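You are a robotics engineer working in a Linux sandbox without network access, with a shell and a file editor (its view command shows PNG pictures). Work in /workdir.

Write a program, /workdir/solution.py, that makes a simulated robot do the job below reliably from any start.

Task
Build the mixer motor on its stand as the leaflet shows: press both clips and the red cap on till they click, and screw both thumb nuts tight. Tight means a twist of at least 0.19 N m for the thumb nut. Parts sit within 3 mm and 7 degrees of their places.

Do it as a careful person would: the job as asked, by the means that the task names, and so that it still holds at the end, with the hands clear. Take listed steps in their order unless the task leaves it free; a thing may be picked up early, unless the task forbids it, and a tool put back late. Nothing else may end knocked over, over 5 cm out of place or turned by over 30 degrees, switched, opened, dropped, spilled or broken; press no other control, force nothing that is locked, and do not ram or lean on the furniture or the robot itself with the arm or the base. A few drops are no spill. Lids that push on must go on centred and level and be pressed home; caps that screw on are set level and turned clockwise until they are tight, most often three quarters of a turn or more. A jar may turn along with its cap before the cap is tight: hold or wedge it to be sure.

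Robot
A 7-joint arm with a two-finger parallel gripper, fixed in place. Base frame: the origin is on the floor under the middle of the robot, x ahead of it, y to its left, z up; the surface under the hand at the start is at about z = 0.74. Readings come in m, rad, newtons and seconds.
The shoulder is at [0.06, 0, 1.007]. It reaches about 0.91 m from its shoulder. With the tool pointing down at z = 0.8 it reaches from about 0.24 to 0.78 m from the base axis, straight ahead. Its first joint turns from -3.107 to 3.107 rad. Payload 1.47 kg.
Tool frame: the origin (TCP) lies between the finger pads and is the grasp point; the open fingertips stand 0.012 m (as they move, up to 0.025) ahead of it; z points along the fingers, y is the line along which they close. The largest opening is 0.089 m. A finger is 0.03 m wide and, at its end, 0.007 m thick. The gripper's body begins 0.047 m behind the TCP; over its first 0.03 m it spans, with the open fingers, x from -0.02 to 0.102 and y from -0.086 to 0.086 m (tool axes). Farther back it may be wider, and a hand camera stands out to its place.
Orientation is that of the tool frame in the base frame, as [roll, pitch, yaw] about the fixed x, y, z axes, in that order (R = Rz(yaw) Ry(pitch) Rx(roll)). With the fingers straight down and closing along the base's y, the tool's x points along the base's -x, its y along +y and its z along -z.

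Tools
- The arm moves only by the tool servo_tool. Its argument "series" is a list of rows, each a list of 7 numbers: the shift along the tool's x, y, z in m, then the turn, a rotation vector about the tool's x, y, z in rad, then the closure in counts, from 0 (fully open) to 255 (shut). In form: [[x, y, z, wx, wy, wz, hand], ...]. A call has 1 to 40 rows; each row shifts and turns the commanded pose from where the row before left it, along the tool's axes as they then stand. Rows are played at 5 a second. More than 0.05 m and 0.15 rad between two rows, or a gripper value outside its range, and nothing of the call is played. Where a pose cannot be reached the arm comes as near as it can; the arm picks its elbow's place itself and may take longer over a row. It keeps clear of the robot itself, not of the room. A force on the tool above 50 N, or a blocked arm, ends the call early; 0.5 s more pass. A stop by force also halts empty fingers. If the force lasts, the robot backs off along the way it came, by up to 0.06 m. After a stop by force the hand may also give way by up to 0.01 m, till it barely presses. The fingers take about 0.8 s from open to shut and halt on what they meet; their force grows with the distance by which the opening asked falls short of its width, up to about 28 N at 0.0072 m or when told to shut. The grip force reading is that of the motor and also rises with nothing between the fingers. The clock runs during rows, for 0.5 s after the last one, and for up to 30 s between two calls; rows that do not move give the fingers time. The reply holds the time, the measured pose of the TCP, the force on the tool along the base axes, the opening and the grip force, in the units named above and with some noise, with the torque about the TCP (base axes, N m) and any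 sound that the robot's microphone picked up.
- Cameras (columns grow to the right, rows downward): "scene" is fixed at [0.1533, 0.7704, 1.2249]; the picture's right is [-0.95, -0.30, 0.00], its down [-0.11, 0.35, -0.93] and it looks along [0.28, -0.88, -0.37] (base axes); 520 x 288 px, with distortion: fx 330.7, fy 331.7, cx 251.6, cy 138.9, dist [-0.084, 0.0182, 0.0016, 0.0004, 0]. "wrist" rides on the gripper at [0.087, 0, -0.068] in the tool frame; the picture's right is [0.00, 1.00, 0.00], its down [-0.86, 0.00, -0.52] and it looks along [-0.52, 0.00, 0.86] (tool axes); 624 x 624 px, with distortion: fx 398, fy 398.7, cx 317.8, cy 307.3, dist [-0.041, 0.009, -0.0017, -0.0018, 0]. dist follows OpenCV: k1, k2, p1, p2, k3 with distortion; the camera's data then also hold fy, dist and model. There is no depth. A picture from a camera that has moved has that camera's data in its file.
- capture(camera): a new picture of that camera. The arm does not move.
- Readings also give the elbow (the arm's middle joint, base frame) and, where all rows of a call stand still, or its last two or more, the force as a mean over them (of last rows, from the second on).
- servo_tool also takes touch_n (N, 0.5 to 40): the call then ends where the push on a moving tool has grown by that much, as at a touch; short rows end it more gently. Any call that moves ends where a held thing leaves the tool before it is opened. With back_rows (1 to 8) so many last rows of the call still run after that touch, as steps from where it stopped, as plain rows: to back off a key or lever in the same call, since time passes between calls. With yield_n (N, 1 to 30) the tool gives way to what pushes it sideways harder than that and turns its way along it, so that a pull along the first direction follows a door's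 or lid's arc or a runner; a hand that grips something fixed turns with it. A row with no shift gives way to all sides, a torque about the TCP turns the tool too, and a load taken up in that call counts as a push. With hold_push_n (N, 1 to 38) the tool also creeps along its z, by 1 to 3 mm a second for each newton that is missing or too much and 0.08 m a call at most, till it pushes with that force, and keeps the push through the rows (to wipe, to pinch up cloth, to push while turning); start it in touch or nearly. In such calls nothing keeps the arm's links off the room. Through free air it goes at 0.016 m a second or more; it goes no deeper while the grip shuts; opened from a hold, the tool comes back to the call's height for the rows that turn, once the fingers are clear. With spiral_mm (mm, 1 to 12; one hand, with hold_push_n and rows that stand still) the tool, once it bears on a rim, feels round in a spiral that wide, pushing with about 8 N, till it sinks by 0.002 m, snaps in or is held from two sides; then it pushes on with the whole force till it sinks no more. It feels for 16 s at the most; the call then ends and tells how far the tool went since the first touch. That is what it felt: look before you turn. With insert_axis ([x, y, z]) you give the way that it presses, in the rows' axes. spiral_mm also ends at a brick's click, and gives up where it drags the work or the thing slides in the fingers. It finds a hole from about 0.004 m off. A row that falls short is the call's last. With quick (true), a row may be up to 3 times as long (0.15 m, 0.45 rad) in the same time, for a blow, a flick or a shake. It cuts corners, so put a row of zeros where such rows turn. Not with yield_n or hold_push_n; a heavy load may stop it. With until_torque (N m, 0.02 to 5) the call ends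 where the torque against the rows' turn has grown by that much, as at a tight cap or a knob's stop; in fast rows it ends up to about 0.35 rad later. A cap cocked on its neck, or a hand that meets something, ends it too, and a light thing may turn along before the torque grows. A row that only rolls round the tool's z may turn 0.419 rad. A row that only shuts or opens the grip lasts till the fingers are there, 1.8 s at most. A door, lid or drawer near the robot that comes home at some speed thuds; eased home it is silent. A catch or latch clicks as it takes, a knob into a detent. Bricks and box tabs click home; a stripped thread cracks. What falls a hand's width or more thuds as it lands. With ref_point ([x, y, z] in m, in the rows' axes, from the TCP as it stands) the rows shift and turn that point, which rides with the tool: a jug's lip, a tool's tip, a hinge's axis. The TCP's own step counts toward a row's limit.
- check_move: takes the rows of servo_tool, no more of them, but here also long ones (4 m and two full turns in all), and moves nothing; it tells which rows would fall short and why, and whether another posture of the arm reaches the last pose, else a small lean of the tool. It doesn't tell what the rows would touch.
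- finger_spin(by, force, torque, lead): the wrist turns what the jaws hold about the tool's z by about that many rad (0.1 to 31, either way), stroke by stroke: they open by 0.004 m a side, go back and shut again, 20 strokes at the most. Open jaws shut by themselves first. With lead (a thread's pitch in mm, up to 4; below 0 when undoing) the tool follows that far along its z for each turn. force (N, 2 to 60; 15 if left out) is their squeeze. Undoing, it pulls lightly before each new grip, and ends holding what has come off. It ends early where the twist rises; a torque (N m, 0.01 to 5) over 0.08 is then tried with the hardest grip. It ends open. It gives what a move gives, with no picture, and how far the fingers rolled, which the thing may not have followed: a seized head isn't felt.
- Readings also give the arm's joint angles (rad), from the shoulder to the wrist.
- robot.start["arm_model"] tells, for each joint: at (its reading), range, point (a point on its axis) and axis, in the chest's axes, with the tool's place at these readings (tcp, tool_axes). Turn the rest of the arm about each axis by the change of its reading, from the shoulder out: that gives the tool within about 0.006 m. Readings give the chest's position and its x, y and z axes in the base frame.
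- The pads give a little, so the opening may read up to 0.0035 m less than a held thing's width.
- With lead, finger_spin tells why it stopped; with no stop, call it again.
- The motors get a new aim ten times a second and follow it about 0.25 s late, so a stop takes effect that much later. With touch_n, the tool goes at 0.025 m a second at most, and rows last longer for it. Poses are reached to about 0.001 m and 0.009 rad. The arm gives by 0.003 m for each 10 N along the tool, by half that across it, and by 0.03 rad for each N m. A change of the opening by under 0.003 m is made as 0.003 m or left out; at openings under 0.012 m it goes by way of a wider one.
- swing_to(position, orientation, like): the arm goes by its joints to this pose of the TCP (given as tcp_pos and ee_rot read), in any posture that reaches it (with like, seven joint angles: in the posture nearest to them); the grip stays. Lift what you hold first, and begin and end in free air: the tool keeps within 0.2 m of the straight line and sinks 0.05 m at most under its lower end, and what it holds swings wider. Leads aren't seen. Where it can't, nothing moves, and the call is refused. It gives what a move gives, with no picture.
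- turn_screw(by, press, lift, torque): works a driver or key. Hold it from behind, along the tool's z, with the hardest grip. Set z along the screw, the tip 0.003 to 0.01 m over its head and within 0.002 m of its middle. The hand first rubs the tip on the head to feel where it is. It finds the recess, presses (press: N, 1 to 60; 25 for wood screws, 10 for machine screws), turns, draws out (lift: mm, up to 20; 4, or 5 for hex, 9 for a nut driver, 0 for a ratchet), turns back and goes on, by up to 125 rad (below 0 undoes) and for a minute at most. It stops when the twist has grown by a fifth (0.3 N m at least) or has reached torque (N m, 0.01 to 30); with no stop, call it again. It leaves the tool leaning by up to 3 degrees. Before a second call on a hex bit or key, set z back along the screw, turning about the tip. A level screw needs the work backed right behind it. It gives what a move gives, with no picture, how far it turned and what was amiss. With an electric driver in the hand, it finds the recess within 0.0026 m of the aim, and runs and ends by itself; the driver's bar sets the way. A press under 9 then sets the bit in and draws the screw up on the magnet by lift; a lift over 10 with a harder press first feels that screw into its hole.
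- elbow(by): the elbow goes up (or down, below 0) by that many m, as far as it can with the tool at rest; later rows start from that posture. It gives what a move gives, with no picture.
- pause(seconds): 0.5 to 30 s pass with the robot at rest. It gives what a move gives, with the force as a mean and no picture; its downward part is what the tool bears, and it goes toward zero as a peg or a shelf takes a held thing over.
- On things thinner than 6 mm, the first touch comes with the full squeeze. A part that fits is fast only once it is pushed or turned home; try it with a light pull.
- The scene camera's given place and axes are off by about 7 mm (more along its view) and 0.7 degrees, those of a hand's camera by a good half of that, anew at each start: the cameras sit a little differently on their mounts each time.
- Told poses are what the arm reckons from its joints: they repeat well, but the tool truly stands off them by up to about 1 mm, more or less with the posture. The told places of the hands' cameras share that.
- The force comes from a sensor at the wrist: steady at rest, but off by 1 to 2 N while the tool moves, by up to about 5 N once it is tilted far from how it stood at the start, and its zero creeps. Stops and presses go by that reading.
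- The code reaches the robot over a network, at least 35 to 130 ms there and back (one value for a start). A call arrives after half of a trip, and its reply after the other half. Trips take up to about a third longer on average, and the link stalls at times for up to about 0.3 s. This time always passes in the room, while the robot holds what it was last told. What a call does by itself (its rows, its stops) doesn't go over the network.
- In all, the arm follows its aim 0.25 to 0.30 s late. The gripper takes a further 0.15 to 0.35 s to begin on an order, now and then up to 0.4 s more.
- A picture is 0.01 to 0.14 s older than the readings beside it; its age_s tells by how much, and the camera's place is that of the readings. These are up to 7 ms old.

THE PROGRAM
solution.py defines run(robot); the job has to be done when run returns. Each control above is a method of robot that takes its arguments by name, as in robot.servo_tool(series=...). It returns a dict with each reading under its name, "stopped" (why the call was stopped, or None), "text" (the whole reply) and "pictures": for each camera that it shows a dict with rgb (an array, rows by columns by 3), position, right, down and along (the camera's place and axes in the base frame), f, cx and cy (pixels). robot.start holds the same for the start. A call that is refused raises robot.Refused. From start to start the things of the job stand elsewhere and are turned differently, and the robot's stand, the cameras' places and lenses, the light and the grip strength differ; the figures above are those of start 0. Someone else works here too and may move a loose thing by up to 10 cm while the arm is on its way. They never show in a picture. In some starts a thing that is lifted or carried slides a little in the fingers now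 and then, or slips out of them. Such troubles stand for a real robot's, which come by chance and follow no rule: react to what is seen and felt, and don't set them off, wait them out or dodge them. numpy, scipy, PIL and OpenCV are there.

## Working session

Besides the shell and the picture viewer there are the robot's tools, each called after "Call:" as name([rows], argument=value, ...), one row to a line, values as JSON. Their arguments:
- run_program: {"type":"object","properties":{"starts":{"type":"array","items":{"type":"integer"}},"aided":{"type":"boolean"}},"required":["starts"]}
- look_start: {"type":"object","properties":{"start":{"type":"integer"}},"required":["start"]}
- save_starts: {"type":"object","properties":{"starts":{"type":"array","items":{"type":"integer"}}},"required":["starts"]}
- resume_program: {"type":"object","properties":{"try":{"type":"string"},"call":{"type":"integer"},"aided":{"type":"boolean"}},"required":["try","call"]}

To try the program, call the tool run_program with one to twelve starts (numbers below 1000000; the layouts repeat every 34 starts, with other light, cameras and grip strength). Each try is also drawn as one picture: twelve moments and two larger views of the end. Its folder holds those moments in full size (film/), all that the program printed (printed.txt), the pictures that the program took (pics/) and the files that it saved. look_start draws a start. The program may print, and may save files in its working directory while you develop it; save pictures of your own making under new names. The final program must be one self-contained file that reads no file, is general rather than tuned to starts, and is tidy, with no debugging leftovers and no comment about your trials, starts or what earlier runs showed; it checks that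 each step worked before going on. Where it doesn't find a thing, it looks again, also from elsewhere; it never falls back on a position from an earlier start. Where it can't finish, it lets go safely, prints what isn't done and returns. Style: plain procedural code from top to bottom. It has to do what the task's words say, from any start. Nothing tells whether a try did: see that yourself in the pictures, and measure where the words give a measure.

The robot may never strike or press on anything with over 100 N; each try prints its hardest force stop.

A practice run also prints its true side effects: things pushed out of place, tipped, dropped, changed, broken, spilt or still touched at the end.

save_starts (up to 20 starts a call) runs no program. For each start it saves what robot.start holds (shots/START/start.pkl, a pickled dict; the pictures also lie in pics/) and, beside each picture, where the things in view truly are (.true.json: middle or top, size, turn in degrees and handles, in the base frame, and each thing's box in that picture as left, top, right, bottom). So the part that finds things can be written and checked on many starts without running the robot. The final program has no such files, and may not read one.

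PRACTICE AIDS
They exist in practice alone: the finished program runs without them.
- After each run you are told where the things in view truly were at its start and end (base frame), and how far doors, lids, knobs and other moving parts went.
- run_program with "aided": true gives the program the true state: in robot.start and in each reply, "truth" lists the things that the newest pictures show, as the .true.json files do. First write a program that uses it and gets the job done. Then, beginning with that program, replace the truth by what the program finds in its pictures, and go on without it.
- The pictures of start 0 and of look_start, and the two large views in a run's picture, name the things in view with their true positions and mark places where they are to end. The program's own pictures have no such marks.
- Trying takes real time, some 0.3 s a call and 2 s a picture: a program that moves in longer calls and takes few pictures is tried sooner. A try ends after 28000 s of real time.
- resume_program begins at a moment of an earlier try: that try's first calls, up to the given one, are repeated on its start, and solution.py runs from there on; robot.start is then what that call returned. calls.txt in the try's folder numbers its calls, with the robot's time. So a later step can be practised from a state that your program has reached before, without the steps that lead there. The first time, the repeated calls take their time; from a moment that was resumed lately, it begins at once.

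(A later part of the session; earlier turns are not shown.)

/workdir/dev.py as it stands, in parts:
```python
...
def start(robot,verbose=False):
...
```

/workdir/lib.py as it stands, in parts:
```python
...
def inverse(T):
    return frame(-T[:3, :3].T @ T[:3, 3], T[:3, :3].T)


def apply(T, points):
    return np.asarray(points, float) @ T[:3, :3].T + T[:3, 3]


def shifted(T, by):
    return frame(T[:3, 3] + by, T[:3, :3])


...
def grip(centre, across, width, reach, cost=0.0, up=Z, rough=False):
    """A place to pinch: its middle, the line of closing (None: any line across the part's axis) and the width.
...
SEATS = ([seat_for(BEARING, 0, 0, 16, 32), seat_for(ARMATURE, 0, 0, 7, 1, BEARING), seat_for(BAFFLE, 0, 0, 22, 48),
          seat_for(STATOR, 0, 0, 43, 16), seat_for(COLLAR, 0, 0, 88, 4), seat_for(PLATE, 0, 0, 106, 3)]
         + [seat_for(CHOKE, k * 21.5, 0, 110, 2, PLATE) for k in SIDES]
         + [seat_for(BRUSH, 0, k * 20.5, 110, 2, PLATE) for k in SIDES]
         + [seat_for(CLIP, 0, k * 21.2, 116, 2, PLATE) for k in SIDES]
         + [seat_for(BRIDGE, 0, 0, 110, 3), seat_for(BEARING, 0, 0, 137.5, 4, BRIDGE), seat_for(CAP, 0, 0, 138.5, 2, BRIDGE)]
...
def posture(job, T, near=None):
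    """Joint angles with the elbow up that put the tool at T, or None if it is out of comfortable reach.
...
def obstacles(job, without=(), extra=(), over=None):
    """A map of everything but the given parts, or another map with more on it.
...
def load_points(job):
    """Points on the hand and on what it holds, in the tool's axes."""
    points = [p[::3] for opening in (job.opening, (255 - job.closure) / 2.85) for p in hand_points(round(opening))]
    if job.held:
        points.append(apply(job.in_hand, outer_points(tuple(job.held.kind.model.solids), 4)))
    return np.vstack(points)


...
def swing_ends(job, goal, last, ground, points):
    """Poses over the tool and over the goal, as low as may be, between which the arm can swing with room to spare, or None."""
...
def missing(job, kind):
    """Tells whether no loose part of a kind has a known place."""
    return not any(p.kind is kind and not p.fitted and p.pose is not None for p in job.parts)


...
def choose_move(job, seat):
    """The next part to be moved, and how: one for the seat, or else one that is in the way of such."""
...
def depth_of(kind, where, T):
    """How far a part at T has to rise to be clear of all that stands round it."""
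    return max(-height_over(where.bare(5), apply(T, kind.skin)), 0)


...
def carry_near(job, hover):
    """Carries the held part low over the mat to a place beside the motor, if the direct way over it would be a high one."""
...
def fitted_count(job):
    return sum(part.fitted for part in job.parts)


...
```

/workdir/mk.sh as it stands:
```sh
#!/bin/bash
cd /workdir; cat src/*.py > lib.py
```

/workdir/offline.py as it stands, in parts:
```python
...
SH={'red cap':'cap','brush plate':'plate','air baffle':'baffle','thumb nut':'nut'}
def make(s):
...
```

```bash
cd /workdir && cat offline2.py; cat sm.py; cat exp_main.py; cat dev.py
```

```text
"""whole planning with perfect perception, incl. pre-clear"""
from offline import *
import lib
def sim(job,V=False):
    out=[]; t0=time.process_time()
    def shift(job,p,m):
        done=m.goal.seat is not None
        if V or not done or m.cost>14: out.append(f'{SH.get(p.kind.name,p.kind.name)}'+('' if done else '>rest')+f'({m.cost:.0f} w{m.grip.width:.0f}{"R" if m.grip.rough else ""} L{lean_of(m.pick):.0f}>{lean_of(m.place):.0f}'+(f' t{tilt_of(p.kind,p.pose):.0f}>{tilt_of(p.kind,m.end):.0f}' if tilt_of(p.kind,p.pose)>5 else '')+')')
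        p.pose=m.end; job.aim=m.place; p.fitted=done
    lib.shift_part=shift; job.lost_at=[]; job.keep_clear=[]; job.patience=9; lib.lose=lambda j,p,w: give_up(w)
    for n,seat in enumerate(SEATS):
        job.keep_clear=[]
        if fitted_count(job)>n: continue
        if n<2:
            for _ in range(12):
                if clear_stand(job,seat): break
            out.append('|')
        for _ in range(6):
            if fitted_count(job)==n and not missing(job,seat.kind):
                try: shift(job,*choose_move(job,seat))
                except RuntimeError as e: break
        if fitted_count(job)==n:
            P=[p for p in job.parts if p.kind is seat.kind and not p.fitted and p.pose is not None]
            if P: p=P[0]; out.append(f'FAIL {p.kind.name} at {middle_of(p.kind,p.pose).round()} t{tilt_of(p.kind,p.pose):.0f}')
            else: p=Record(kind=seat.kind,moves=0,doubts=0,failed=[]); job.parts.append(p)
            p.pose=seat.pose; p.fitted=True
    return ' '.join(out)+f' [{time.process_time()-t0:.0f}s]'
def one(s):
    if s.isdigit(): job=make(int(s))
    else:
        import dev; job=dev.restore(pickle.load(open(s,'rb'))[1]); [setattr(p,'moves',0) for p in job.parts]
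    return f'{s}: '+sim(job,V)
if __name__=='__main__':
    from multiprocessing import Pool
    for o in Pool(2).imap(one,[a for a in sys.argv[1:] if a!='-v'] or map(str,range(34))): print(o,flush=True)
"""compact summary of runs: sm.py RUN... ; shows only what is out of the ordinary"""
import sys,re,glob,os
W=int(os.environ.get('W',900))
def num(s): return [float(x) for x in re.findall(r'-?\d+\.?\d*(?:e-?\d+)?',s)]
for run in sys.argv[1:]:
  for d in sorted(glob.glob(f'/workdir/runs/{run}*')):
    out=[]; 
    for l in open(d+'/printed.txt'):
        l=re.sub(' +',' ',l.strip()); m=re.match(r'\[(\d+) (\d+)s\] (\w+) ?(.*)',l)
        if not m:
            if l.startswith('== checkpoint'): out.append('|'+l.split()[2])
            elif l.startswith('Trying again'): out.append('!'+l[14:60])
            elif 'heard' in l and 'stopped' not in l:
                if 'snap' not in l: out.append('~'+l.split("'")[3])
            elif len(l)>2 and 'first touch' not in l and 'left the tool' not in l: out.append('?'+l[:70])
            continue
        n,t,k,r=m.groups()
        if k=='PLAN':
            a=r.split(' w ')[0].rsplit(' ',1); ll=num(r.split('lean')[1])
            out.append(f"{a[0].split()[-1][:5]}@{n}"+('' if 'seat' in r else '>rest')+(f"(c{float(a[1]):.0f} L{ll[0]:.0f}>{ll[1]:.0f})" if float(a[1])>12 else ''))
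        elif k=='hold':
            v=num(r.split('T')[0])
            if max(map(abs,v[2:5]))>2 or max(map(abs,v[5:7]))>2 or max(v[:2])<.4: out.append(f'hold{v}')
        elif k in('yield','spiral','blocked','resync','lift','forget'): out.append(f'{k}@{n}:{r[:5] if k in ("yield","lift") else r[:18]}')
        elif k=='press': out.append('press'+r[0]+f'{num(r)[3]:.0f}')
        elif k=='spin': out.append(f'spin{num(r)[0]:.0f}z{num(r)[3]:.0f}')
        elif k=='inspect':
            v=num(r.split('true')[0]); T=num(r.split('true')[1])
            if v[0]<.42 or v[1]>v[0]+.08 or (T and max(map(abs,T[:3]))>2.6) or len(T)>3: out.append(f'insp@{n}:{v[0]}/{v[1]} T{T}')
        elif k=='DROPPED': out.append('DROP '+re.sub(r'array|[() ]','',r)[:90])
        elif k in('END','SURVEY'): out.append(f'{k} {r} {t}s' if k=='END' else r)
    out=[o for i,o in enumerate(out) if i==0 or o!=out[i-1]]
    s=' '.join(out)
    s=re.sub(r'\|\d+ \w+@\d+( \w+@\d+)? (?=\|)','',s)
    print(d.split('/')[-1],s if len(s)<W else s[:W//2]+' ... '+s[-W//2:],'\n')
import sys; sys.path.insert(0,'/workdir')
import lib
from lib import *
import dev, traceback
np.set_printoptions(suppress=True,linewidth=200)
TUMBLE=False
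def tumble(job,kind,rng):
    if job.lost_at: search(job,kind)
    part=next(p for p in job.parts if p.kind is kind)
    if part.pose is None: return True
    ground=obstacles(job,[part]); start=site(job,part,part.pose,ground=ground)
    for spot in free_spots(job,part,ground):
        goal=site(job,part,laid(job,kind,part.pose[:3,:3] if tilt_of(kind,part.pose)<5 else np.eye(3),spot),5.0,ground)
        move=best_move(job,kind,start,goal)
        if move: break
    else: return True
    pick=approach(job,part,move)
    if pick is None: return
    take(job,part,move,pick)
    R=rot(Z,heading(shoulder_way(job,spot))+180+rng.uniform(-30,30))@rot(Y,rng.uniform(*( (5,25) if kind is ARMATURE else (50,80))))@DOWN
    T=frame(spot+Z*(rng.uniform(70,130)+(60 if kind is ARMATURE else 0)),R)
    travel(job,T); job.held=None; part.pose=None; set_fingers(job,90); job.robot.pause(seconds=2)
    job.lost_at.append(spot); rise(job); search(job,kind)
    say(job,'DROPPED',kind.name,None if part.pose is None else (part.pose[2,:3],middle_of(kind,part.pose)-spot,job.robot.miss(kind,part.pose)))
    return True
def run(robot):
    job=dev.start(robot)
    try:
        if not job.parts:
            any(attempt(job,survey) for _ in range(2))
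            say(job,'SURVEY',[p.kind.name for p in job.parts if p.pose is None])
            if TUMBLE:
                rng=np.random.default_rng(int(abs(robot.start['tcp_pos'][1])*1e4))
                for kind in (ARMATURE,BAFFLE,STATOR,COLLAR,PLATE,BRIDGE,CAP):
                    any(attempt(job,tumble,kind,rng) for _ in range(3))
        build(job)
        attempt(job,stand_back)
    except Exception: traceback.print_exc(file=sys.stdout)
    say(job,'END',fitted_count(job))
    print(' '*3000+'.')
"""development wrapper: logs calls, keeps pictures"""
import pickle, time, numpy as np, cv2, os, copy
SKIP=('stops so far','stopped','text','time_s','tcp_pos','ee_rot','contact_force','moment','grip_width','grasp_force','joint angles','elbow',"joints allow a turn about the tool's z of",'chest position','chest axes','truth','pictures')
NAMES={'motor bearing':'bearing','mixer armature':'armature','air baffle':'air baffle','wound stator':'stator','insulating collar':'collar','brush plate':'brush plate','motor brush':'brush','copper choke':'choke','bearing bridge':'bridge','brush clip':'clip','thumb nut':'thumb nut','bearing cap':'red cap'}
class Wrap:
    def __init__(s,robot,verbose=False,n=0):
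        s.r=robot; s.Refused=robot.Refused; s.start=robot.start; s.n=n; s.t0=time.time(); s.verbose=verbose; s.job=None; s.truth=robot.start.get('truth')
        s.hook=lambda *a:None; s.log=open('log.txt','w'); os.makedirs('v',exist_ok=True)
    def keep(s,view):
        j=s.job; d=slim(view)
        if j is not None: d['job']=state(j); d['truth']=s.truth
        pickle.dump(d,open(f'v/{s.n}.pkl','wb'))
    def checkpoint(s,job,name): checkpoint(job,name)
    def miss(s,kind,T):
        import lib
        if not s.truth: return ''
        c=lib.middle_of(kind,T); C=[(lib.apply(s.job.from_base,np.array(t['centre'])*1000),t['tilt']) for t in s.truth if NAMES.get(t['name'])==kind.name]
        if not C: return 'T?'
        p,t=min(C,key=lambda p:np.linalg.norm(p[0]-c)); return 'T'+str(np.round(p-c,1)).replace(' ',',').replace(',,',',').replace('[,','[')+(f' tilt{t}' if t else '')
    def __getattr__(s,name):
        f=getattr(s.r,name)
        def call(**k):
            s.n+=1
            try: r=f(**k)
            except s.Refused as e:
                print(f'[{s.n}] REFUSED {name} {e}',flush=True); raise
            if r.get('truth'): s.truth=r['truth']
            x={a:b for a,b in r.items() if a not in SKIP}
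            o={a:b for a,b in k.items() if a not in('series','like','position','orientation')}
            t=f"[{s.n}] {name} {len(k.get('series',[])) or ''} {o or ''} t={r.get('time_s')} rt={time.time()-s.t0:.0f} p={r.get('tcp_pos')} F={r.get('contact_force')} M={r.get('moment')} w={r.get('grip_width')} g={r.get('grasp_force')} q={r.get('joint angles')} {x or ''}" if name!='capture' else f'[{s.n}] capture'
            print(t,file=s.log,flush=True)
            if s.verbose: print('   ',t,flush=True)
            elif x and name!='capture':
                y={a:b for a,b in x.items() if 'force on the tool changed' not in str(a)+str(b) and a not in('mean force','fingers rolled','strokes')}
                if y: print(f'   [{s.n}] {name}',str(y)[:300],flush=True)
            return r
        return call
def slim(v):
    d={k:x for k,x in vars(v).items() if k not in('tone','rgb','colours','fields')}; d['png']=cv2.imencode('.png',v.rgb)[1]; return d
def fat(d):
    from types import SimpleNamespace
    d=dict(d); rgb=cv2.imdecode(d.pop('png'),1)
    return SimpleNamespace(rgb=rgb,colours=None,fields={},tone=cv2.GaussianBlur(np.sqrt(rgb.astype(np.float32)+12)*20,(0,0),0.7),**d)
def state(job):
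    d={k:v for k,v in vars(job).items() if k not in('robot','floor','reply','parts','held')}
    d['parts']=[{**{k:v for k,v in vars(p).items() if k!='seat'},'kind':p.kind.name} for p in job.parts]
    d['held']=next((i for i,p in enumerate(job.parts) if p is job.held),None)
    return d
def restore(d,robot=None,floor=True):
    import lib
    job=lib.Record(**{'keep_clear':[],**d}); K={k.name:k for k in lib.KINDS}
    job.parts=[lib.Record(**{'sure':0.02,'failed':[],**p,'kind':K[p['kind']]}) for p in d['parts']]
    job.held=None if d['held'] is None else job.parts[d['held']]
    job.robot=robot
    if floor: job.floor=lib.fixture_map(job)
    return job
def checkpoint(job,name):
    pickle.dump((job.robot.n,state(job)),open(f'cp_{name}.pkl','wb')); print(f'== checkpoint {name} at call {job.robot.n}',flush=True)
def start(robot,verbose=False):
    import lib, glob
    if robot.start['time_s']>0.5:
        n,d=pickle.load(open('/workdir/'+open("/workdir/resume.txt").read().split()[0],'rb'))
        n=int((open("/workdir/resume.txt").read().split()+[n])[1]); job=restore(d,Wrap(robot,verbose,n)); lib.note(job,robot.start)
    else: job=lib.begin(Wrap(robot,verbose))
    job.robot.job=job
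    return job
```

```bash
cd /workdir && export OMP_NUM_THREADS=1 && ./mk.sh && cat offline.py | head -40 && (time timeout 560 python offline2.py > tmp/off.txt 2>&1); cut -c1-260 tmp/off.txt
```

```text
from data import *
import time,sys,os
SH={'red cap':'cap','brush plate':'plate','air baffle':'baffle','thumb nut':'nut'}
def make(s):
    R=Record(start=load(s)); job=begin(R)
    if os.path.exists(f"tmp/found{s}.pkl") and s in (15,32):
        j,_=survey(s); job.from_base=j.from_base; job.board,job.leaflet,poses=pickle.load(open(f'tmp/found{s}.pkl','rb'))
        job.floor=fixture_map(job); job.parts=[Record(kind=k,pose=None,fitted=False,doubts=0,moves=0,failed=[]) for k in KINDS for _ in range(k.count)]
        for p,T in zip(job.parts,poses): p.pose=T
    else:
        T=pickle.load(open('tmp/ST.pkl','rb'))[s]; T=T.copy(); T[2,3]=740; job.from_base=inverse(T); job.parts=[]
        K={SH.get(k.name,k.name):k for k in KINDS}
        for t in things(s,job):
            k=K[t.name]; R=rot(Z,t.yaw)@rot(Y,t.tilt if t.tilt>=85 else 0)
            job.parts.append(Record(kind=k,pose=laid(job,k,R,t.c),fitted=False,doubts=0,moves=0,failed=[]))
    note(job,R.start if hasattr(R,'start') else load(s)); job.aim=job.tool
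    return job
def one(s):
    job=make(s); out=f'{s}: '; t0=time.process_time()
    for seat in SEATS:
        P=[p for p in job.parts if p.kind is seat.kind and not p.fitted and p.pose is not None]
        if not P:
            job.parts.append(Record(kind=seat.kind,pose=seat.pose,fitted=True)); continue
        p=P[0]; txt=''
        for n in range(4):
            t1=time.process_time(); m=next_move(job,p,seat); dt=time.process_time()-t1
            if not m: txt+=f'FAIL at {middle_of(p.kind,p.pose).round()} tilt{tilt_of(p.kind,p.pose):.0f} {dt:.0f}s'; break
            done=m.goal.seat is not None
            if V or not done or m.cost>10 or n: txt+=f'({m.cost:.0f} w{m.grip.width:.0f} L{lean_of(m.pick):.0f}>{lean_of(m.place):.0f} lift{m.lift:.0f}'+(f' t{tilt_of(p.kind,p.pose):.0f}>{tilt_of(p.kind,m.end):.0f}' if not done or tilt_of(p.kind,p.pose)>5 else '')+(f' {dt:.0f}s' if dt>3 else '')+')'
            p.pose=m.goal.pose; job.aim=m.place
            if done: break
        p.pose=seat.pose; p.fitted=True
        if txt: out+=f' {SH.get(p.kind.name,p.kind.name)}{txt}'
    return out+f' [{time.process_time()-t0:.0f}s]'
V='-v' in sys.argv
if __name__=='__main__':
    from multiprocessing import Pool
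    for o in Pool(2).imap(one,[int(a) for a in sys.argv[1:] if a!='-v'] or range(34)): print(o,flush=True)
0: | bearing(19 w26 L50>50) | clip>rest(16 w13 L55>35 t90>0) nut>rest(16 w25 L60>30 t180>90) nut>rest(11 w25 L50>40 t90>0) [62s]
1: | bearing(19 w26 L50>50) | brush>rest(16 w17 L60>30 t90>0) [18s]
2: | bearing(19 w26 L50>50) | brush>rest(6 w17 L25>25) [34s]
3: | bearing(19 w26 L50>50) | nut>rest(4 w25 L20>20) nut>rest(3 w25 L20>20) [25s]
4: | bearing(16 w26 L20>20) | nut>rest(1 w25 L10>10) [21s]
5: | bearing(20 w26 L0>0) | stator>rest(13 w59 L30>30) [28s]
6: | bearing(20 w26 L0>0) | clip>rest(13 w13 L50>40 t180>90) clip>rest(14 w13 L55>35 t90>0) nut>rest(4 w25 L20>20) [30s]
7: | bearing(20 w26 L50>50) | brush(15 w8 L40>40) clip>rest(8 w13 L0>0) nut>rest(16 w25 L35>61 t96>0) [34s]
8: | bearing(16 w26 L25>25) | [17s]
9: | bearing(19 w26 L50>50) | nut>rest(2 w25 L10>10) [21s]
10: | bearing(19 w26 L50>50) | clip>rest(5 w13 L0>0 t90>90) clip>rest(14 w13 L55>35 t90>0) [32s]
11: | bearing(19 w26 L50>50) | brush>rest(8 w16 L10>10 t90>90) brush>rest(17 w17 L60>30 t90>0) clip>rest(11 w13 L20>20) [30s]
12: brush>rest(4 w17 L0>0 t90>90) | bearing(20 w26 L0>0) | brush>rest(18 w17 L50>40 t90>0) clip>rest(17 w18 L35>55 t180>90) [36s]
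13: brush>rest(4 w17 L0>0) | bearing(19 w26 L50>50) | [16s]
14: | bearing(19 w26 L50>50) | choke>rest(5 w18 L0>0 t90>90) choke(16 w11 L60>30 t90>0) nut>rest(3 w25 L20>20) [37s]
15: | bearing(20 w26 L50>50) | [31s]
16: clip>rest(7 w18 L0>0) | bearing(19 w26 L20>20) | brush>rest(18 w16 L55>35 t90>90) brush>rest(12 w8 L40>50 t90>0) [21s]
17: | bearing(17 w26 L25>25) | nut>rest(2 w25 L10>10) [17s]
18: | bearing(19 w26 L50>50) | nut>rest(15 w12 L60>30 t180>90) nut>rest(11 w25 L45>45 t90>0) [42s]
19: brush>rest(8 w8 L0>0) | bearing(20 w26 L50>50) | choke>rest(11 w18 L10>10 t90>90) choke(18 w11 L60>30 t90>0) nut>rest(13 w12 L35>55 t180>90) nut>rest(11 w25 L40>50 t90>0) [48s]
20: nut>rest(1 w25 L0>0) | bearing(19 w26 L50>50) | [20s]
21: | bearing(19 w26 L50>50) | clip>rest(12 w13 L50>40 t180>90) clip>rest(14 w13 L55>35 t90>0) nut>rest(18 w25 L21>64 t152>69) nut>rest(7 w25 L35>34 t69>0) [41s]
22: | bearing(19 w26 L20>20) | bridge(17 w34 L50>50) nut>rest(13 w12 L35>55 t180>90) nut>rest(11 w25 L40>50 t90>0) [35s]
23: brush>rest(4 w17 L10>10) | bearing(19 w26 L50>50) | brush>rest(22 w17 L25>65 t90>0) [24s]
24: | bearing(16 w26 L20>20) | nut>rest(4 w25 L25>25) [17s]
25: nut>rest(1 w25 L0>0) clip>rest(4 w13 L10>10) | bearing>rest(9 w26 L10>10) bearing(16 w26 L30>30) | brush>rest(17 w17 L50>40 t90>0) [42s]
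26: | bearing(20 w26 L0>0) | choke>rest(6 w18 L0>0 t90>90) choke(16 w11 L60>30 t90>0) nut>rest(15 w12 L60>30 t180>90) nut>rest(11 w25 L45>45 t90>0) [69s]
27: | bearing(19 w26 L50>50) | brush>rest(3 w17 L10>10) [36s]
28: choke>rest(6 w11 L10>10) | bearing(20 w26 L50>50) | [35s]
29: nut>rest(14 w25 L10>50 t150>90) | bearing(19 w26 L50>50) | brush>rest(21 w18R L20>20) nut>rest(11 w25 L40>50 t90>0) [24s]
30: choke>rest(5 w11 L0>0 t90>90) | bearing>rest(7 w26 L10>10) bearing(19 w26 L50>50) | choke>rest(25 w11 L45>45 t90>0) clip>rest(17 w13 L40>50 t180>90) clip>rest(16 w13 L30>60 t90>0) [41s]
31: | bearing(19 w26 L50>50) | choke>rest(6 w18 L0>0 t90>90) choke(16 w11 L60>30 t90>0) choke>rest(16 w11 L45>45) brush>rest(9 w16 L10>10 t90>90) brush>rest(16 w17 L60>30 t90>0) [54s]
32: | bearing(19 w26 L50>50) | choke>rest(7 w11 L0>0 t90>90) choke(16 w11 L60>30 t90>0) [31s]
real	9m20.012s
user	0m0.442s
sys	0m0.066s
```

```bash
cd /workdir && export OMP_NUM_THREADS=1 && cat > t57.py <<'EOF'
"""carry heights: direct against staged, kinematic only"""
from offline import *
import lib
def one(s):
    job=make(s); out=[]; job.lost_at=[]; job.keep_clear=[]; job.patience=9; job.time=0
    lib.say=lambda *a:None
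    def low(job,way,pts): 
        return min(apply(T,pts)[:,2].min() for T in way[:2])
    def shift(job,p,m):
        if m.goal.seat:
            job.held,job.in_hand=p,inverse(m.pick)@m.start.pose; job.opening=m.grip.width; job.closure=255
            job.aim=shifted(m.pick,40*Z); job.joints=posture(job,job.aim)
            entry=max(depth_of(p.kind,m.goal,m.end),m.lift)+12; hover=shifted(m.place,(entry-m.lift)*Z)
            ground,points=obstacles(job,[p]),load_points(job); load=apply(job.in_hand,p.kind.skin)
            d=swing_ends(job,hover,posture(job,hover),ground,points); got=[]
            lib.travel=lambda job,T:got.append(T); t=time.process_time()
            carry_near(job,hover); t=time.process_time()-t
            txt=f"{SH.get(p.kind.name,p.kind.name)[:5]} d{np.linalg.norm(job.aim[:2,3]):.0f} h{apply(d[0],load)[:,2].min():.0f}" if d else 'NONE'
            if got:
                a=swing_ends(job,got[0],posture(job,got[0]),ground,points) if posture(job,got[0]) is not None else None
                if a:
                    job.aim,job.joints=got[0],a[2]; b=swing_ends(job,hover,posture(job,hover),ground,points)
                    txt+=f">{apply(a[0],load)[:,2].min():.0f}@{got[0][0,3]:.0f},{got[0][1,3]:.0f}"+(f">{apply(b[0],load)[:,2].min():.0f}" if b else '>NONE')
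                else: txt+='>NOWAY'
            out.append(txt+(f' {t:.0f}s' if t>2 else '')); job.held=None
        p.pose=m.end; job.aim=m.place; p.fitted=m.goal.seat is not None
    for n,seat in enumerate(SEATS):
        for _ in range(6):
            if fitted_count(job)==n and not missing(job,seat.kind):
                try: shift(job,*choose_move(job,seat))
                except RuntimeError as e: break
        if fitted_count(job)==n:
            P=[p for p in job.parts if p.kind is seat.kind and not p.fitted and p.pose is not None]
            if P: p=P[0]
            else: p=Record(kind=seat.kind,moves=0,doubts=0,failed=[]); job.parts.append(p)
            p.pose=seat.pose; p.fitted=True
    return f'{s}: '+' | '.join(out)
from multiprocessing import Pool
for o in Pool(2).imap(one,[int(a) for a in sys.argv[1:]]): print(o,flush=True)
EOF
time python t57.py 1 4 14 19 22 27
```

```text
1: beari d269 h271>155@0,-105>211 | armat d237 h169>69@0,-105>169 | baffl d124 h181>69@-95,-70>181 | stato d219 h183>55@115,-20>183 | colla d379 h175>55@95,-70>175 | plate d197 h179>58@95,-70>179 | choke d287 h186 | choke d397 h186>55@-95,-70>186 | brush d200 h187>55@95,-70>187 | brush d405 h187>67@0,-105>187 | clip d121 h174>94@0,-105>174 | clip d410 h174>55@-112,-0>194 | bridg d360 h192>55@95,-70>192 | beari d339 h192>55@-150,-55>192 | nut d91 h177 | nut d359 h197>97@0,-105>177 2s
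4: beari d87 h216>158@0,-105>196 | armat d387 h189>69@0,-105>169 | baffl d138 h181>69@-115,-20>181 | stato d156 h183>55@115,-20>183 | colla d297 h175>55@95,-70>175 | plate d314 h179>58@95,-70>179 | choke d287 h186>55@-95,-70>186 | brush d104 h189>129@0,-105>189 | clip d93 h187 | clip d207 h174>55@-95,-70>174 | bridg d342 h292>212@195,-45>212 | beari d125 h192>112@115,-20>192 | cap d264 h175>55@-150,-55>175 | nut d119 h177>157@0,-105>177 | nut d282 h197>55@-150,-55>197
14: beari d186 h272>155@150,-55>212 | armat d201 h189>69@0,-105>169 | baffl d231 h181>69@95,-70>181 | stato d168 h183>55@115,-20>183 | colla d90 h191 | plate d322 h179>58@95,-70>179 | choke d254 h254>174@-115,-20>190 | brush d104 h187>127@-115,-20>187 | brush d152 h187>55@95,-70>187 | clip d190 h174>74@0,-105>174 | clip d345 h212>172@-115,-20>192 | bridg d378 h176>55@115,-20>176 | beari d288 h192>55@-95,-70>192 | cap d89 h175 | nut d258 h177>55@-115,-20>177 | nut d325 h197>55@-150,-55>197
19: beari d320 h412>292@0,-105>292 | armat d160 h189>69@-115,-20>189 | baffl d217 h180>69@150,-55>180 | stato d73 h183 | colla d136 h175>55@95,-70>175 | plate d347 h177>58@150,-55>177 | choke d287 h254>154@-115,-20>190 | clip d179 h174>55@-150,-55>174 | clip d248 h191>55@-150,-55>191 | bridg d333 h176>55@115,-20>176 | beari d387 h192>55@-95,-70>192 | cap d352 h175>75@-95,-70>175 | nut d230 h177>55@-95,-70>177 | nut d282 h197>55@-195,-45>197
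22: beari d63 h196 | armat d173 h189>69@-115,-20>189 | baffl d125 h201 | stato d142 h183>55@-95,-70>183 | plate d328 h175>95@115,-20>175 | choke d313 h244>164@-195,-45>184 | choke d301 h186>55@-95,-70>186 | brush d75 h229 | brush d237 h185>65@0,-105>185 | clip d362 h234>114@-195,-45>174 | clip d433 h174>55@-95,-70>174 | bridg d360 h351 | beari d303 h192>55@-150,-55>192 | cap d395 h295 | nut d195 h177>55@0,-105>177 | nut d282 h197>55@-195,-45>197
27: beari d185 h252>192@0,-105>212 | armat d85 h189>149@-95,-70>189 | baffl d153 h181>69@0,-105>181 | stato d140 h183>55@95,-70>183 | colla d360 h175>55@95,-70>175 | plate d335 h177>58@150,-55>177 | choke d334 h186>55@-95,-70>186 | choke d341 h186>55@-195,-45>186 | brush d110 h187>87@0,-105>187 | brush d209 h187>55@-95,-70>187 | clip d296 h174>94@-195,-45>174 | clip d353 h174>74@-95,-70>174 | bridg d362 h209>69@195,-45>189 | beari d230 h192>55@150,-55>192 | nut d301 h177>55@-150,-55>177 | nut d326 h197>55@-150,-55>197
real	1m52.909s
user	3m25.829s
sys	0m0.353s
```

```bash
cd /workdir && python - <<'EOF'
s=open('sm.py').read()
s=s.replace("        elif k=='inspect':","        elif k=='twist': out.append('tw'+r.split()[0][1:]+r.split()[1][0])\n        elif k=='inspect':")
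open('sm.py','w').write(s)
EOF
./mk.sh && cp exp_main.py solution.py && rm -f resume.txt
```

```text
(no output)
```

Call:
run_program(starts=[174,182,184,156,157,158,160,161,162,163,165,166], aided=true)

```text
start 174: the program ran to its end; ended at 845 s after 609 calls; force stops 0; side effects: none; picture: runs/030_start174/film.png
truly, at the start (base frame, m): motor bearing middle [0.525, 0.2, 0.75], turned -38.0 degrees; motor bearing middle [0.459, 0.158, 0.744], turned 134.0 degrees; mixer armature middle [0.149, 0.395, 0.81], turned 168.0 degrees; air baffle middle [0.392, 0.205, 0.755], turned 86.0 degrees; wound stator middle [0.55, 0.117, 0.767], turned -118.0 degrees; insulating collar middle [0.632, -0.004, 0.749], turned 163.0 degrees; brush plate middle [0.747, 0.058, 0.746], turned 151.0 degrees; motor brush middle [0.591, 0.196, 0.748], turned -54.0 degrees; copper choke middle [0.235, 0.291, 0.749], turned -119.0 degrees; motor brush middle [0.158, 0.477, 0.748], turned -12.0 degrees; bearing bridge middle [0.847, 0.181, 0.757], turned -151.0 degrees; brush clip middle [0.311, 0.325, 0.755], turned 118.0 degrees; thumb nut middle [0.432, 0.354, 0.763], turned -97.0 degrees; brush clip middle [0.496, 0.361, 0.746], turned -137.0 degrees; thumb nut middle [0.446, 0.607, 0.754], turned 116.0 degrees; bearing cap middle [0.33, 0.456, 0.756], turned 28.0 degrees
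truly, at the end (base frame, m): motor bearing middle [0.459, 0.158, 0.744], turned 134.0 degrees; mixer armature middle [0.516, 0.268, 0.817], turned -165.0 degrees; air baffle middle [0.516, 0.269, 0.777], turned -45.0 degrees; wound stator middle [0.516, 0.269, 0.81], turned -45.0 degrees; insulating collar middle [0.516, 0.269, 0.837], turned 135.0 degrees; brush plate middle [0.517, 0.269, 0.852], turned 135.0 degrees; motor brush middle [0.502, 0.255, 0.859], turned -45.0 degrees; copper choke middle [0.502, 0.284, 0.86], turned -120.0 degrees; motor brush middle [0.531, 0.283, 0.859], turned -45.0 degrees; copper choke middle [0.532, 0.254, 0.86], turned 70.0 degrees; bearing bridge middle [0.776, 0.193, 0.759], turned -70.0 degrees; brush clip middle [0.531, 0.284, 0.863], turned 135.0 degrees; thumb nut middle [0.432, 0.354, 0.763], turned -97.0 degrees; brush clip middle [0.502, 0.254, 0.863], turned 135.0 degrees; thumb nut middle [0.446, 0.607, 0.754], turned 116.0 degrees; bearing cap middle [0.33, 0.456, 0.756], turned 28.0 degrees
                                                                                                                                                                                                                                                                                                                                                                                                                                                                                                                                                                                                                                                                                                                                                                                                                                                                                                                                                                                                                                                                                                                                                                                                                                                                                                                                                                                        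                                                                                                                                                                                                                                                                                                                                                                                                                                                                                                                                                                                                                                                                                                                                                                                                                                                                                                                                                                                                                                                                                                                                                                                                          .

start 182: the program ran to its end; ended at 1136 s after 613 calls; force stops 0; side effects: none; picture: runs/030_start182/film.png
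truly, at the start (base frame, m): motor bearing middle [0.279, 0.41, 0.753], turned 170.0 degrees; motor bearing middle [0.376, 0.354, 0.753], turned 152.0 degrees; mixer armature middle [0.387, 0.188, 0.81], turned -151.0 degrees; air baffle middle [0.545, 0.113, 0.755], turned 50.0 degrees; wound stator middle [0.679, 0.1, 0.767], turned 42.0 degrees; insulating collar middle [0.626, -0.014, 0.749], turned -18.0 degrees; brush plate middle [0.753, 0.027, 0.746], turned 51.0 degrees; motor brush middle [0.395, 0.317, 0.757], turned -153.0 degrees; copper choke middle [0.217, 0.532, 0.749], turned 138.0 degrees; motor brush middle [0.488, 0.207, 0.744], turned -133.0 degrees; copper choke middle [0.361, 0.586, 0.749], turned -28.0 degrees; bearing bridge middle [0.81, 0.126, 0.757], turned 43.0 degrees; brush clip middle [0.481, 0.352, 0.746], turned 88.0 degrees; thumb nut middle [0.251, 0.354, 0.763], turned 172.0 degrees; brush clip middle [0.215, 0.468, 0.755], turned 63.0 degrees; thumb nut middle [0.598, 0.198, 0.754], turned 46.0 degrees
truly, at the end (base frame, m): mixer armature middle [0.516, 0.268, 0.817], turned -151.0 degrees; air baffle middle [0.516, 0.269, 0.777], turned -45.0 degrees; wound stator middle [0.517, 0.269, 0.81], turned -45.0 degrees; insulating collar middle [0.517, 0.269, 0.837], turned -45.0 degrees; brush plate middle [0.516, 0.269, 0.852], turned 135.0 degrees; motor brush middle [0.502, 0.254, 0.859], turned -45.0 degrees; bearing bridge middle [0.516, 0.268, 0.867], turned -45.0 degrees; brush clip middle [0.502, 0.254, 0.863], turned -45.0 degrees; thumb nut middle [0.543, 0.242, 0.892], turned 149.0 degrees; brush clip middle [0.531, 0.284, 0.863], turned 135.0 degrees; thumb nut middle [0.489, 0.296, 0.892], turned 22.0 degrees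; bearing cap middle [0.516, 0.268, 0.885], turned -27.0 degrees; motor leaflet middle [0.664, 0.388, 0.873], turned -45.0 degrees; motor parts board middle [0.318, 0.417, 0.753], turned -45.0 degrees
                                                                                                                                                                                                                                                                                                                                                                                                                                                                                                                                                                                                                                                                                                                                                                                                                                                                                                                                                                                                                                                                                                                                                                                                                                                                                                                                                                                                                                                                                                                                                                                                                                                                                                                                                                                                                                                                                                                                                                                                                                                                                                                                                                                                                                                                                       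                                                                                                                                                                                                                                                                                                           .

start 184: the program ran to its end; ended at 1096 s after 561 calls; force stops 0; side effects: none; picture: runs/030_start184/film.png
truly, at the start (base frame, m): motor bearing middle [0.155, 0.394, 0.744], turned -82.0 degrees; motor bearing middle [0.361, 0.181, 0.744], turned -96.0 degrees; mixer armature middle [0.238, 0.363, 0.819], turned -122.0 degrees; air baffle middle [0.496, 0.118, 0.755], turned 66.0 degrees; wound stator middle [0.575, 0.246, 0.767], turned 50.0 degrees; insulating collar middle [0.412, 0.261, 0.749], turned 135.0 degrees; brush plate middle [0.683, 0.134, 0.746], turned -38.0 degrees; motor brush middle [0.456, 0.185, 0.748], turned -27.0 degrees; copper choke middle [0.277, 0.318, 0.745], turned -150.0 degrees; motor brush middle [0.336, 0.313, 0.748], turned 33.0 degrees; copper choke middle [0.244, 0.535, 0.758], turned -28.0 degrees; bearing bridge middle [0.601, 0.002, 0.757], turned -32.0 degrees; brush clip middle [0.363, 0.673, 0.746], turned 169.0 degrees; thumb nut middle [0.186, 0.548, 0.763], turned 24.0 degrees; brush clip middle [0.271, 0.266, 0.746], turned -93.0 degrees; thumb nut middle [0.386, 0.594, 0.754], turned 148.0 degrees
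truly, at the end (base frame, m): mixer armature middle [0.446, 0.34, 0.817], turned -93.0 degrees; air baffle middle [0.446, 0.339, 0.777], turned -45.0 degrees; wound stator middle [0.445, 0.34, 0.81], turned 135.0 degrees; insulating collar middle [0.445, 0.339, 0.837], turned 135.0 degrees; brush plate middle [0.445, 0.339, 0.852], turned -45.0 degrees; motor brush middle [0.46, 0.354, 0.859], turned -44.0 degrees; bearing bridge middle [0.445, 0.34, 0.867], turned -45.0 degrees; brush clip middle [0.46, 0.354, 0.863], turned 136.0 degrees; thumb nut middle [0.472, 0.313, 0.892], turned 8.0 degrees; brush clip middle [0.43, 0.324, 0.863], turned -44.0 degrees; thumb nut middle [0.419, 0.366, 0.892], turned 116.0 degrees; bearing cap middle [0.445, 0.34, 0.885], turned 179.0 degrees; motor leaflet middle [0.593, 0.459, 0.873], turned -45.0 degrees; motor parts board middle [0.247, 0.488, 0.753], turned -45.0 degrees
                                                                                                                                                                                                                                                                                                                                                                                                                                                                                                                                                                                                                                                                                                                                                                                                                                                                                                                                                                                                                                                                                                                                                                                                                                                                                                                                                                                                                                                                                                                          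                                                                                                                                                                                                                                                                                                                                                                                                                                                                                                                                                                                                                                                                                                                                                                                                                                                                                                                                                                                                                                                                        .

start 156: the program ran to its end; ended at 997 s after 529 calls; force stops 0; side effects: none; picture: runs/030_start156/film.png
truly, at the start (base frame, m): motor bearing middle [0.346, 0.144, 0.744], turned 141.0 degrees; motor bearing middle [0.438, 0.08, 0.744], turned 34.0 degrees; mixer armature middle [0.469, 0.513, 0.81], turned -137.0 degrees; air baffle middle [0.56, -0.012, 0.755], turned 131.0 degrees; wound stator middle [0.585, 0.11, 0.767], turned 106.0 degrees; insulating collar middle [0.674, -0.104, 0.749], turned 29.0 degrees; brush plate middle [0.736, -0.006, 0.746], turned -50.0 degrees; motor brush middle [0.225, 0.26, 0.748], turned -129.0 degrees; copper choke middle [0.456, 0.126, 0.749], turned 25.0 degrees;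 motor brush middle [0.339, 0.429, 0.757], turned -53.0 degrees; copper choke middle [0.374, 0.078, 0.749], turned 104.0 degrees; bearing bridge middle [0.818, 0.051, 0.757], turned -130.0 degrees; brush clip middle [0.164, 0.426, 0.746], turned -5.0 degrees; thumb nut middle [0.528, 0.261, 0.754], turned -101.0 degrees; brush clip middle [0.348, 0.557, 0.746], turned -53.0 degrees; thumb nut middle [0.418, 0.149, 0.754], turned -88.0 degrees
truly, at the end (base frame, m): mixer armature middle [0.517, 0.198, 0.817], turned -137.0 degrees; air baffle middle [0.517, 0.198, 0.777], turned 135.0 degrees; wound stator middle [0.516, 0.198, 0.81], turned 135.0 degrees; insulating collar middle [0.516, 0.198, 0.837], turned -45.0 degrees; brush plate middle [0.517, 0.198, 0.852], turned -45.0 degrees; motor brush middle [0.502, 0.183, 0.859], turned -45.0 degrees; bearing bridge middle [0.516, 0.198, 0.867], turned -45.0 degrees; brush clip middle [0.532, 0.213, 0.863], turned -45.0 degrees; thumb nut middle [0.543, 0.171, 0.892], turned -122.0 degrees; brush clip middle [0.502, 0.183, 0.863], turned -45.0 degrees; thumb nut middle [0.489, 0.225, 0.892], turned -111.0 degrees; bearing cap middle [0.516, 0.198, 0.885], turned 40.0 degrees; motor leaflet middle [0.664, 0.317, 0.873], turned -45.0 degrees; motor parts board middle [0.318, 0.346, 0.753], turned -45.0 degrees
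                                                                                                                                                                                                                                                                                                                                                                                                                                                                                                                                                                                                                                                                                                                                                                                                                                                                                                                                                                                                                                                                                                                                                                                                                                                                                                                                                                                                                                                                                                                                                                                                                                                                                                                                                                                                                                                                                                                                                                                                                                                                                                                                                                                                                                                                                                                                                                                                                                                                                                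                                                                                                  .

start 157: the program ran to its end; ended at 1170 s after 623 calls; force stops 0; side effects: none; picture: runs/030_start157/film.png
truly, at the start (base frame, m): motor bearing middle [0.179, 0.351, 0.744], turned -21.0 degrees; motor bearing middle [0.334, 0.339, 0.753], turned 160.0 degrees; mixer armature middle [0.436, 0.397, 0.819], turned -177.0 degrees; air baffle middle [0.495, 0.101, 0.755], turned 51.0 degrees; wound stator middle [0.625, 0.156, 0.767], turned -6.0 degrees; insulating collar middle [0.646, -0.076, 0.749], turned 58.0 degrees; brush plate middle [0.739, -0.027, 0.746], turned -42.0 degrees; motor brush middle [0.285, 0.559, 0.748], turned 83.0 degrees; copper choke middle [0.298, 0.355, 0.758], turned -123.0 degrees; motor brush middle [0.47, 0.189, 0.748], turned 35.0 degrees; copper choke middle [0.319, 0.433, 0.758], turned 33.0 degrees; bearing bridge middle [0.685, 0.063, 0.757], turned -153.0 degrees; brush clip middle [0.398, 0.2, 0.746], turned 113.0 degrees; thumb nut middle [0.211, 0.454, 0.754], turned 130.0 degrees; brush clip middle [0.394, 0.153, 0.746], turned 50.0 degrees; thumb nut middle [0.482, 0.309, 0.758], turned 171.0 degrees
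truly, at the end (base frame, m): air baffle middle [0.551, 0.234, 0.777], turned 135.0 degrees; wound stator middle [0.552, 0.234, 0.81], turned -45.0 degrees; insulating collar middle [0.552, 0.234, 0.837], turned 135.0 degrees; brush plate middle [0.552, 0.234, 0.852], turned -45.0 degrees; motor brush middle [0.566, 0.249, 0.859], turned 135.0 degrees; bearing bridge middle [0.551, 0.234, 0.867], turned 135.0 degrees; brush clip middle [0.567, 0.249, 0.863], turned -45.0 degrees; thumb nut middle [0.578, 0.206, 0.892], turned 104.0 degrees; brush clip middle [0.537, 0.219, 0.863], turned 135.0 degrees; thumb nut middle [0.525, 0.26, 0.892], turned 96.0 degrees; bearing cap middle [0.551, 0.234, 0.885], turned -34.0 degrees; motor leaflet middle [0.699, 0.353, 0.873], turned -45.0 degrees; motor parts board middle [0.354, 0.382, 0.753], turned -45.0 degrees
                                                                                                                                                                                                                                                                                                                                                                                                                                                                                                                                                                                                                                                                                                                                                                                                                                                                                                                                                                                                                                                                                                                                                                                                                                                                                                                                                                                                                                                                                                                                                                                      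                                                                                                                                                                                                                                                                                                                                                                                                                                                                                                                                                                                                                                                                                                                                                                                                                                                                                                                                                                                                            .

start 158: the program ran to its end; ended at 1212 s after 669 calls; force stops 0; side effects: none; picture: runs/030_start158/film.png
truly, at the start (base frame, m): motor bearing middle [0.222, -0.432, 0.75], turned -167.0 degrees; motor bearing middle [0.33, -0.148, 0.744], turned 171.0 degrees; mixer armature middle [0.356, -0.297, 0.819], turned 130.0 degrees; air baffle middle [0.17, -0.527, 0.755], turned -116.0 degrees; wound stator middle [0.173, -0.338, 0.767], turned 91.0 degrees; insulating collar middle [-0.058, -0.605, 0.749], turned -123.0 degrees; brush plate middle [0.107, -0.732, 0.746], turned -163.0 degrees; motor brush middle [0.225, -0.215, 0.748], turned -113.0 degrees; copper choke middle [0.386, -0.161, 0.758], turned 12.0 degrees; motor brush middle [0.315, -0.431, 0.754], turned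 113.0 degrees; bearing bridge middle [0.208, -0.803, 0.757], turned -61.0 degrees; brush clip middle [0.445, -0.045, 0.746], turned 126.0 degrees; thumb nut middle [0.263, -0.25, 0.763], turned -115.0 degrees; brush clip middle [0.628, -0.379, 0.746], turned 112.0 degrees; thumb nut middle [0.492, -0.067, 0.754], turned 110.0 degrees; bearing cap middle [0.642, -0.324, 0.747], turned 54.0 degrees
truly, at the end (base frame, m): air baffle middle [0.269, -0.446, 0.777], turned -135.0 degrees; wound stator middle [0.269, -0.446, 0.81], turned 45.0 degrees; insulating collar middle [0.269, -0.446, 0.837], turned -135.0 degrees; brush plate middle [0.268, -0.446, 0.852], turned -135.0 degrees; motor brush middle [0.283, -0.461, 0.859], turned -135.0 degrees; motor brush middle [0.253, -0.431, 0.859], turned -135.0 degrees; bearing bridge middle [0.268, -0.446, 0.867], turned -135.0 degrees; brush clip middle [0.283, -0.461, 0.863], turned -134.0 degrees; thumb nut middle [0.295, -0.419, 0.892], turned -139.0 degrees; brush clip middle [0.253, -0.431, 0.863], turned 45.0 degrees; thumb nut middle [0.242, -0.472, 0.892], turned -156.0 degrees; bearing cap middle [0.268, -0.446, 0.885], turned 57.0 degrees; motor leaflet middle [0.388, -0.593, 0.873], turned -135.0 degrees; motor parts board middle [0.417, -0.248, 0.753], turned -135.0 degrees
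                                                                                                                                                                                                                                                                                                                                                                                                                                                                                                                                                                                                                                                                                                                                                                                                                                                                                                                                                                                                                                                                                                                                                                                                                                                                                                                                                                                                                                                                                                                                                                                                                                                                                                                                                                                                                                                                                                                                                                                                                                                                                                                                                                                                                                                                                                                                                                                                                                                                                                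                                                                                                  .

start 160: the program ran to its end; ended at 1056 s after 563 calls; force stops 0; side effects: none; picture: runs/030_start160/film.png
truly, at the start (base frame, m): motor bearing middle [0.391, 0.295, 0.749], turned 179.0 degrees; motor bearing middle [0.481, 0.557, 0.744], turned -5.0 degrees; mixer armature middle [0.425, 0.346, 0.819], turned 149.0 degrees; air baffle middle [0.565, 0.12, 0.755], turned -64.0 degrees; wound stator middle [0.677, 0.172, 0.767], turned 41.0 degrees; insulating collar middle [0.636, 0.015, 0.749], turned 128.0 degrees; brush plate middle [0.745, -0.032, 0.746], turned 44.0 degrees; motor brush middle [0.342, 0.268, 0.748], turned 128.0 degrees; copper choke middle [0.215, 0.44, 0.758], turned 92.0 degrees; motor brush middle [0.49, 0.251, 0.748], turned -168.0 degrees; copper choke middle [0.204, 0.53, 0.749], turned 60.0 degrees; bearing bridge middle [0.775, 0.135, 0.757], turned -1.0 degrees; brush clip middle [0.432, 0.208, 0.746], turned 82.0 degrees; thumb nut middle [0.194, 0.394, 0.754], turned -50.0 degrees; brush clip middle [0.304, 0.544, 0.755], turned -168.0 degrees; thumb nut middle [0.528, 0.625, 0.754], turned 174.0 degrees
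truly, at the end (base frame, m): mixer armature middle [0.551, 0.304, 0.817], turned 119.0 degrees; air baffle middle [0.551, 0.304, 0.777], turned -45.0 degrees; wound stator middle [0.552, 0.304, 0.81], turned -45.0 degrees; insulating collar middle [0.552, 0.304, 0.837], turned 135.0 degrees; brush plate middle [0.552, 0.304, 0.852], turned -45.0 degrees; motor brush middle [0.566, 0.319, 0.859], turned 135.0 degrees; motor brush middle [0.537, 0.29, 0.859], turned 135.0 degrees; bearing bridge middle [0.551, 0.304, 0.867], turned -45.0 degrees; brush clip middle [0.537, 0.289, 0.863], turned 135.0 degrees; thumb nut middle [0.578, 0.277, 0.892], turned -73.0 degrees; brush clip middle [0.566, 0.319, 0.863], turned 135.0 degrees; thumb nut middle [0.525, 0.331, 0.892], turned 152.0 degrees; bearing cap middle [0.551, 0.304, 0.885], turned -102.0 degrees; motor leaflet middle [0.712, 0.42, 0.873], turned -45.0 degrees; motor parts board middle [0.354, 0.453, 0.753], turned -45.0 degrees
                                                                                                                                                                                                                                                                                                                                                                                                                                                                                                                                                                                                                                                                                                                                                                                                                                                                                                                                                                                                                                                                                                                                                                                                                                                                                                                                                                                                                                                  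                                                                                                                                                                                                                                                                                                                                                                                                                                                                                                                                                                                                                                                                                                                                                                                                                                                                                                                                                                                                                                                                                                                                                .

start 161: the program ran to its end; ended at 1257 s after 700 calls; force stops 0; side effects: none; picture: runs/030_start161/film.png
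truly, at the start (base frame, m): motor bearing middle [0.297, 0.332, 0.744], turned 67.0 degrees; motor bearing middle [0.49, 0.282, 0.748], turned 109.0 degrees; mixer armature middle [0.331, 0.669, 0.81], turned 4.0 degrees; air baffle middle [0.397, 0.225, 0.755], turned -24.0 degrees; wound stator middle [0.595, 0.188, 0.767], turned 155.0 degrees; insulating collar middle [0.537, -0.003, 0.749], turned 28.0 degrees; brush plate middle [0.501, 0.13, 0.746], turned 45.0 degrees; motor brush middle [0.341, 0.354, 0.748], turned -132.0 degrees; copper choke middle [0.217, 0.515, 0.758], turned -98.0 degrees; motor brush middle [0.211, 0.665, 0.748], turned 36.0 degrees; copper choke middle [0.131, 0.402, 0.749], turned -26.0 degrees; bearing bridge middle [0.746, 0.13, 0.757], turned 115.0 degrees; brush clip middle [0.394, 0.367, 0.752], turned -66.0 degrees; thumb nut middle [0.335, 0.287, 0.754], turned -20.0 degrees; brush clip middle [0.356, 0.321, 0.746], turned 134.0 degrees; thumb nut middle [0.475, 0.371, 0.76], turned 108.0 degrees
truly, at the end (base frame, m): mixer armature middle [0.446, 0.339, 0.817], turned 49.0 degrees; air baffle middle [0.445, 0.34, 0.777], turned -45.0 degrees; wound stator middle [0.446, 0.339, 0.81], turned -45.0 degrees; insulating collar middle [0.446, 0.339, 0.837], turned -45.0 degrees; brush plate middle [0.446, 0.339, 0.852], turned 135.0 degrees; motor brush middle [0.461, 0.354, 0.859], turned -45.0 degrees; bearing bridge middle [0.446, 0.339, 0.867], turned 135.0 degrees; brush clip middle [0.461, 0.354, 0.863], turned 135.0 degrees; thumb nut middle [0.472, 0.313, 0.892], turned -56.0 degrees; brush clip middle [0.431, 0.324, 0.863], turned 135.0 degrees; thumb nut middle [0.419, 0.366, 0.892], turned 108.0 degrees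; bearing cap middle [0.446, 0.339, 0.885], turned 109.0 degrees; motor leaflet middle [0.593, 0.459, 0.873], turned -45.0 degrees; motor parts board middle [0.247, 0.488, 0.753], turned -45.0 degrees
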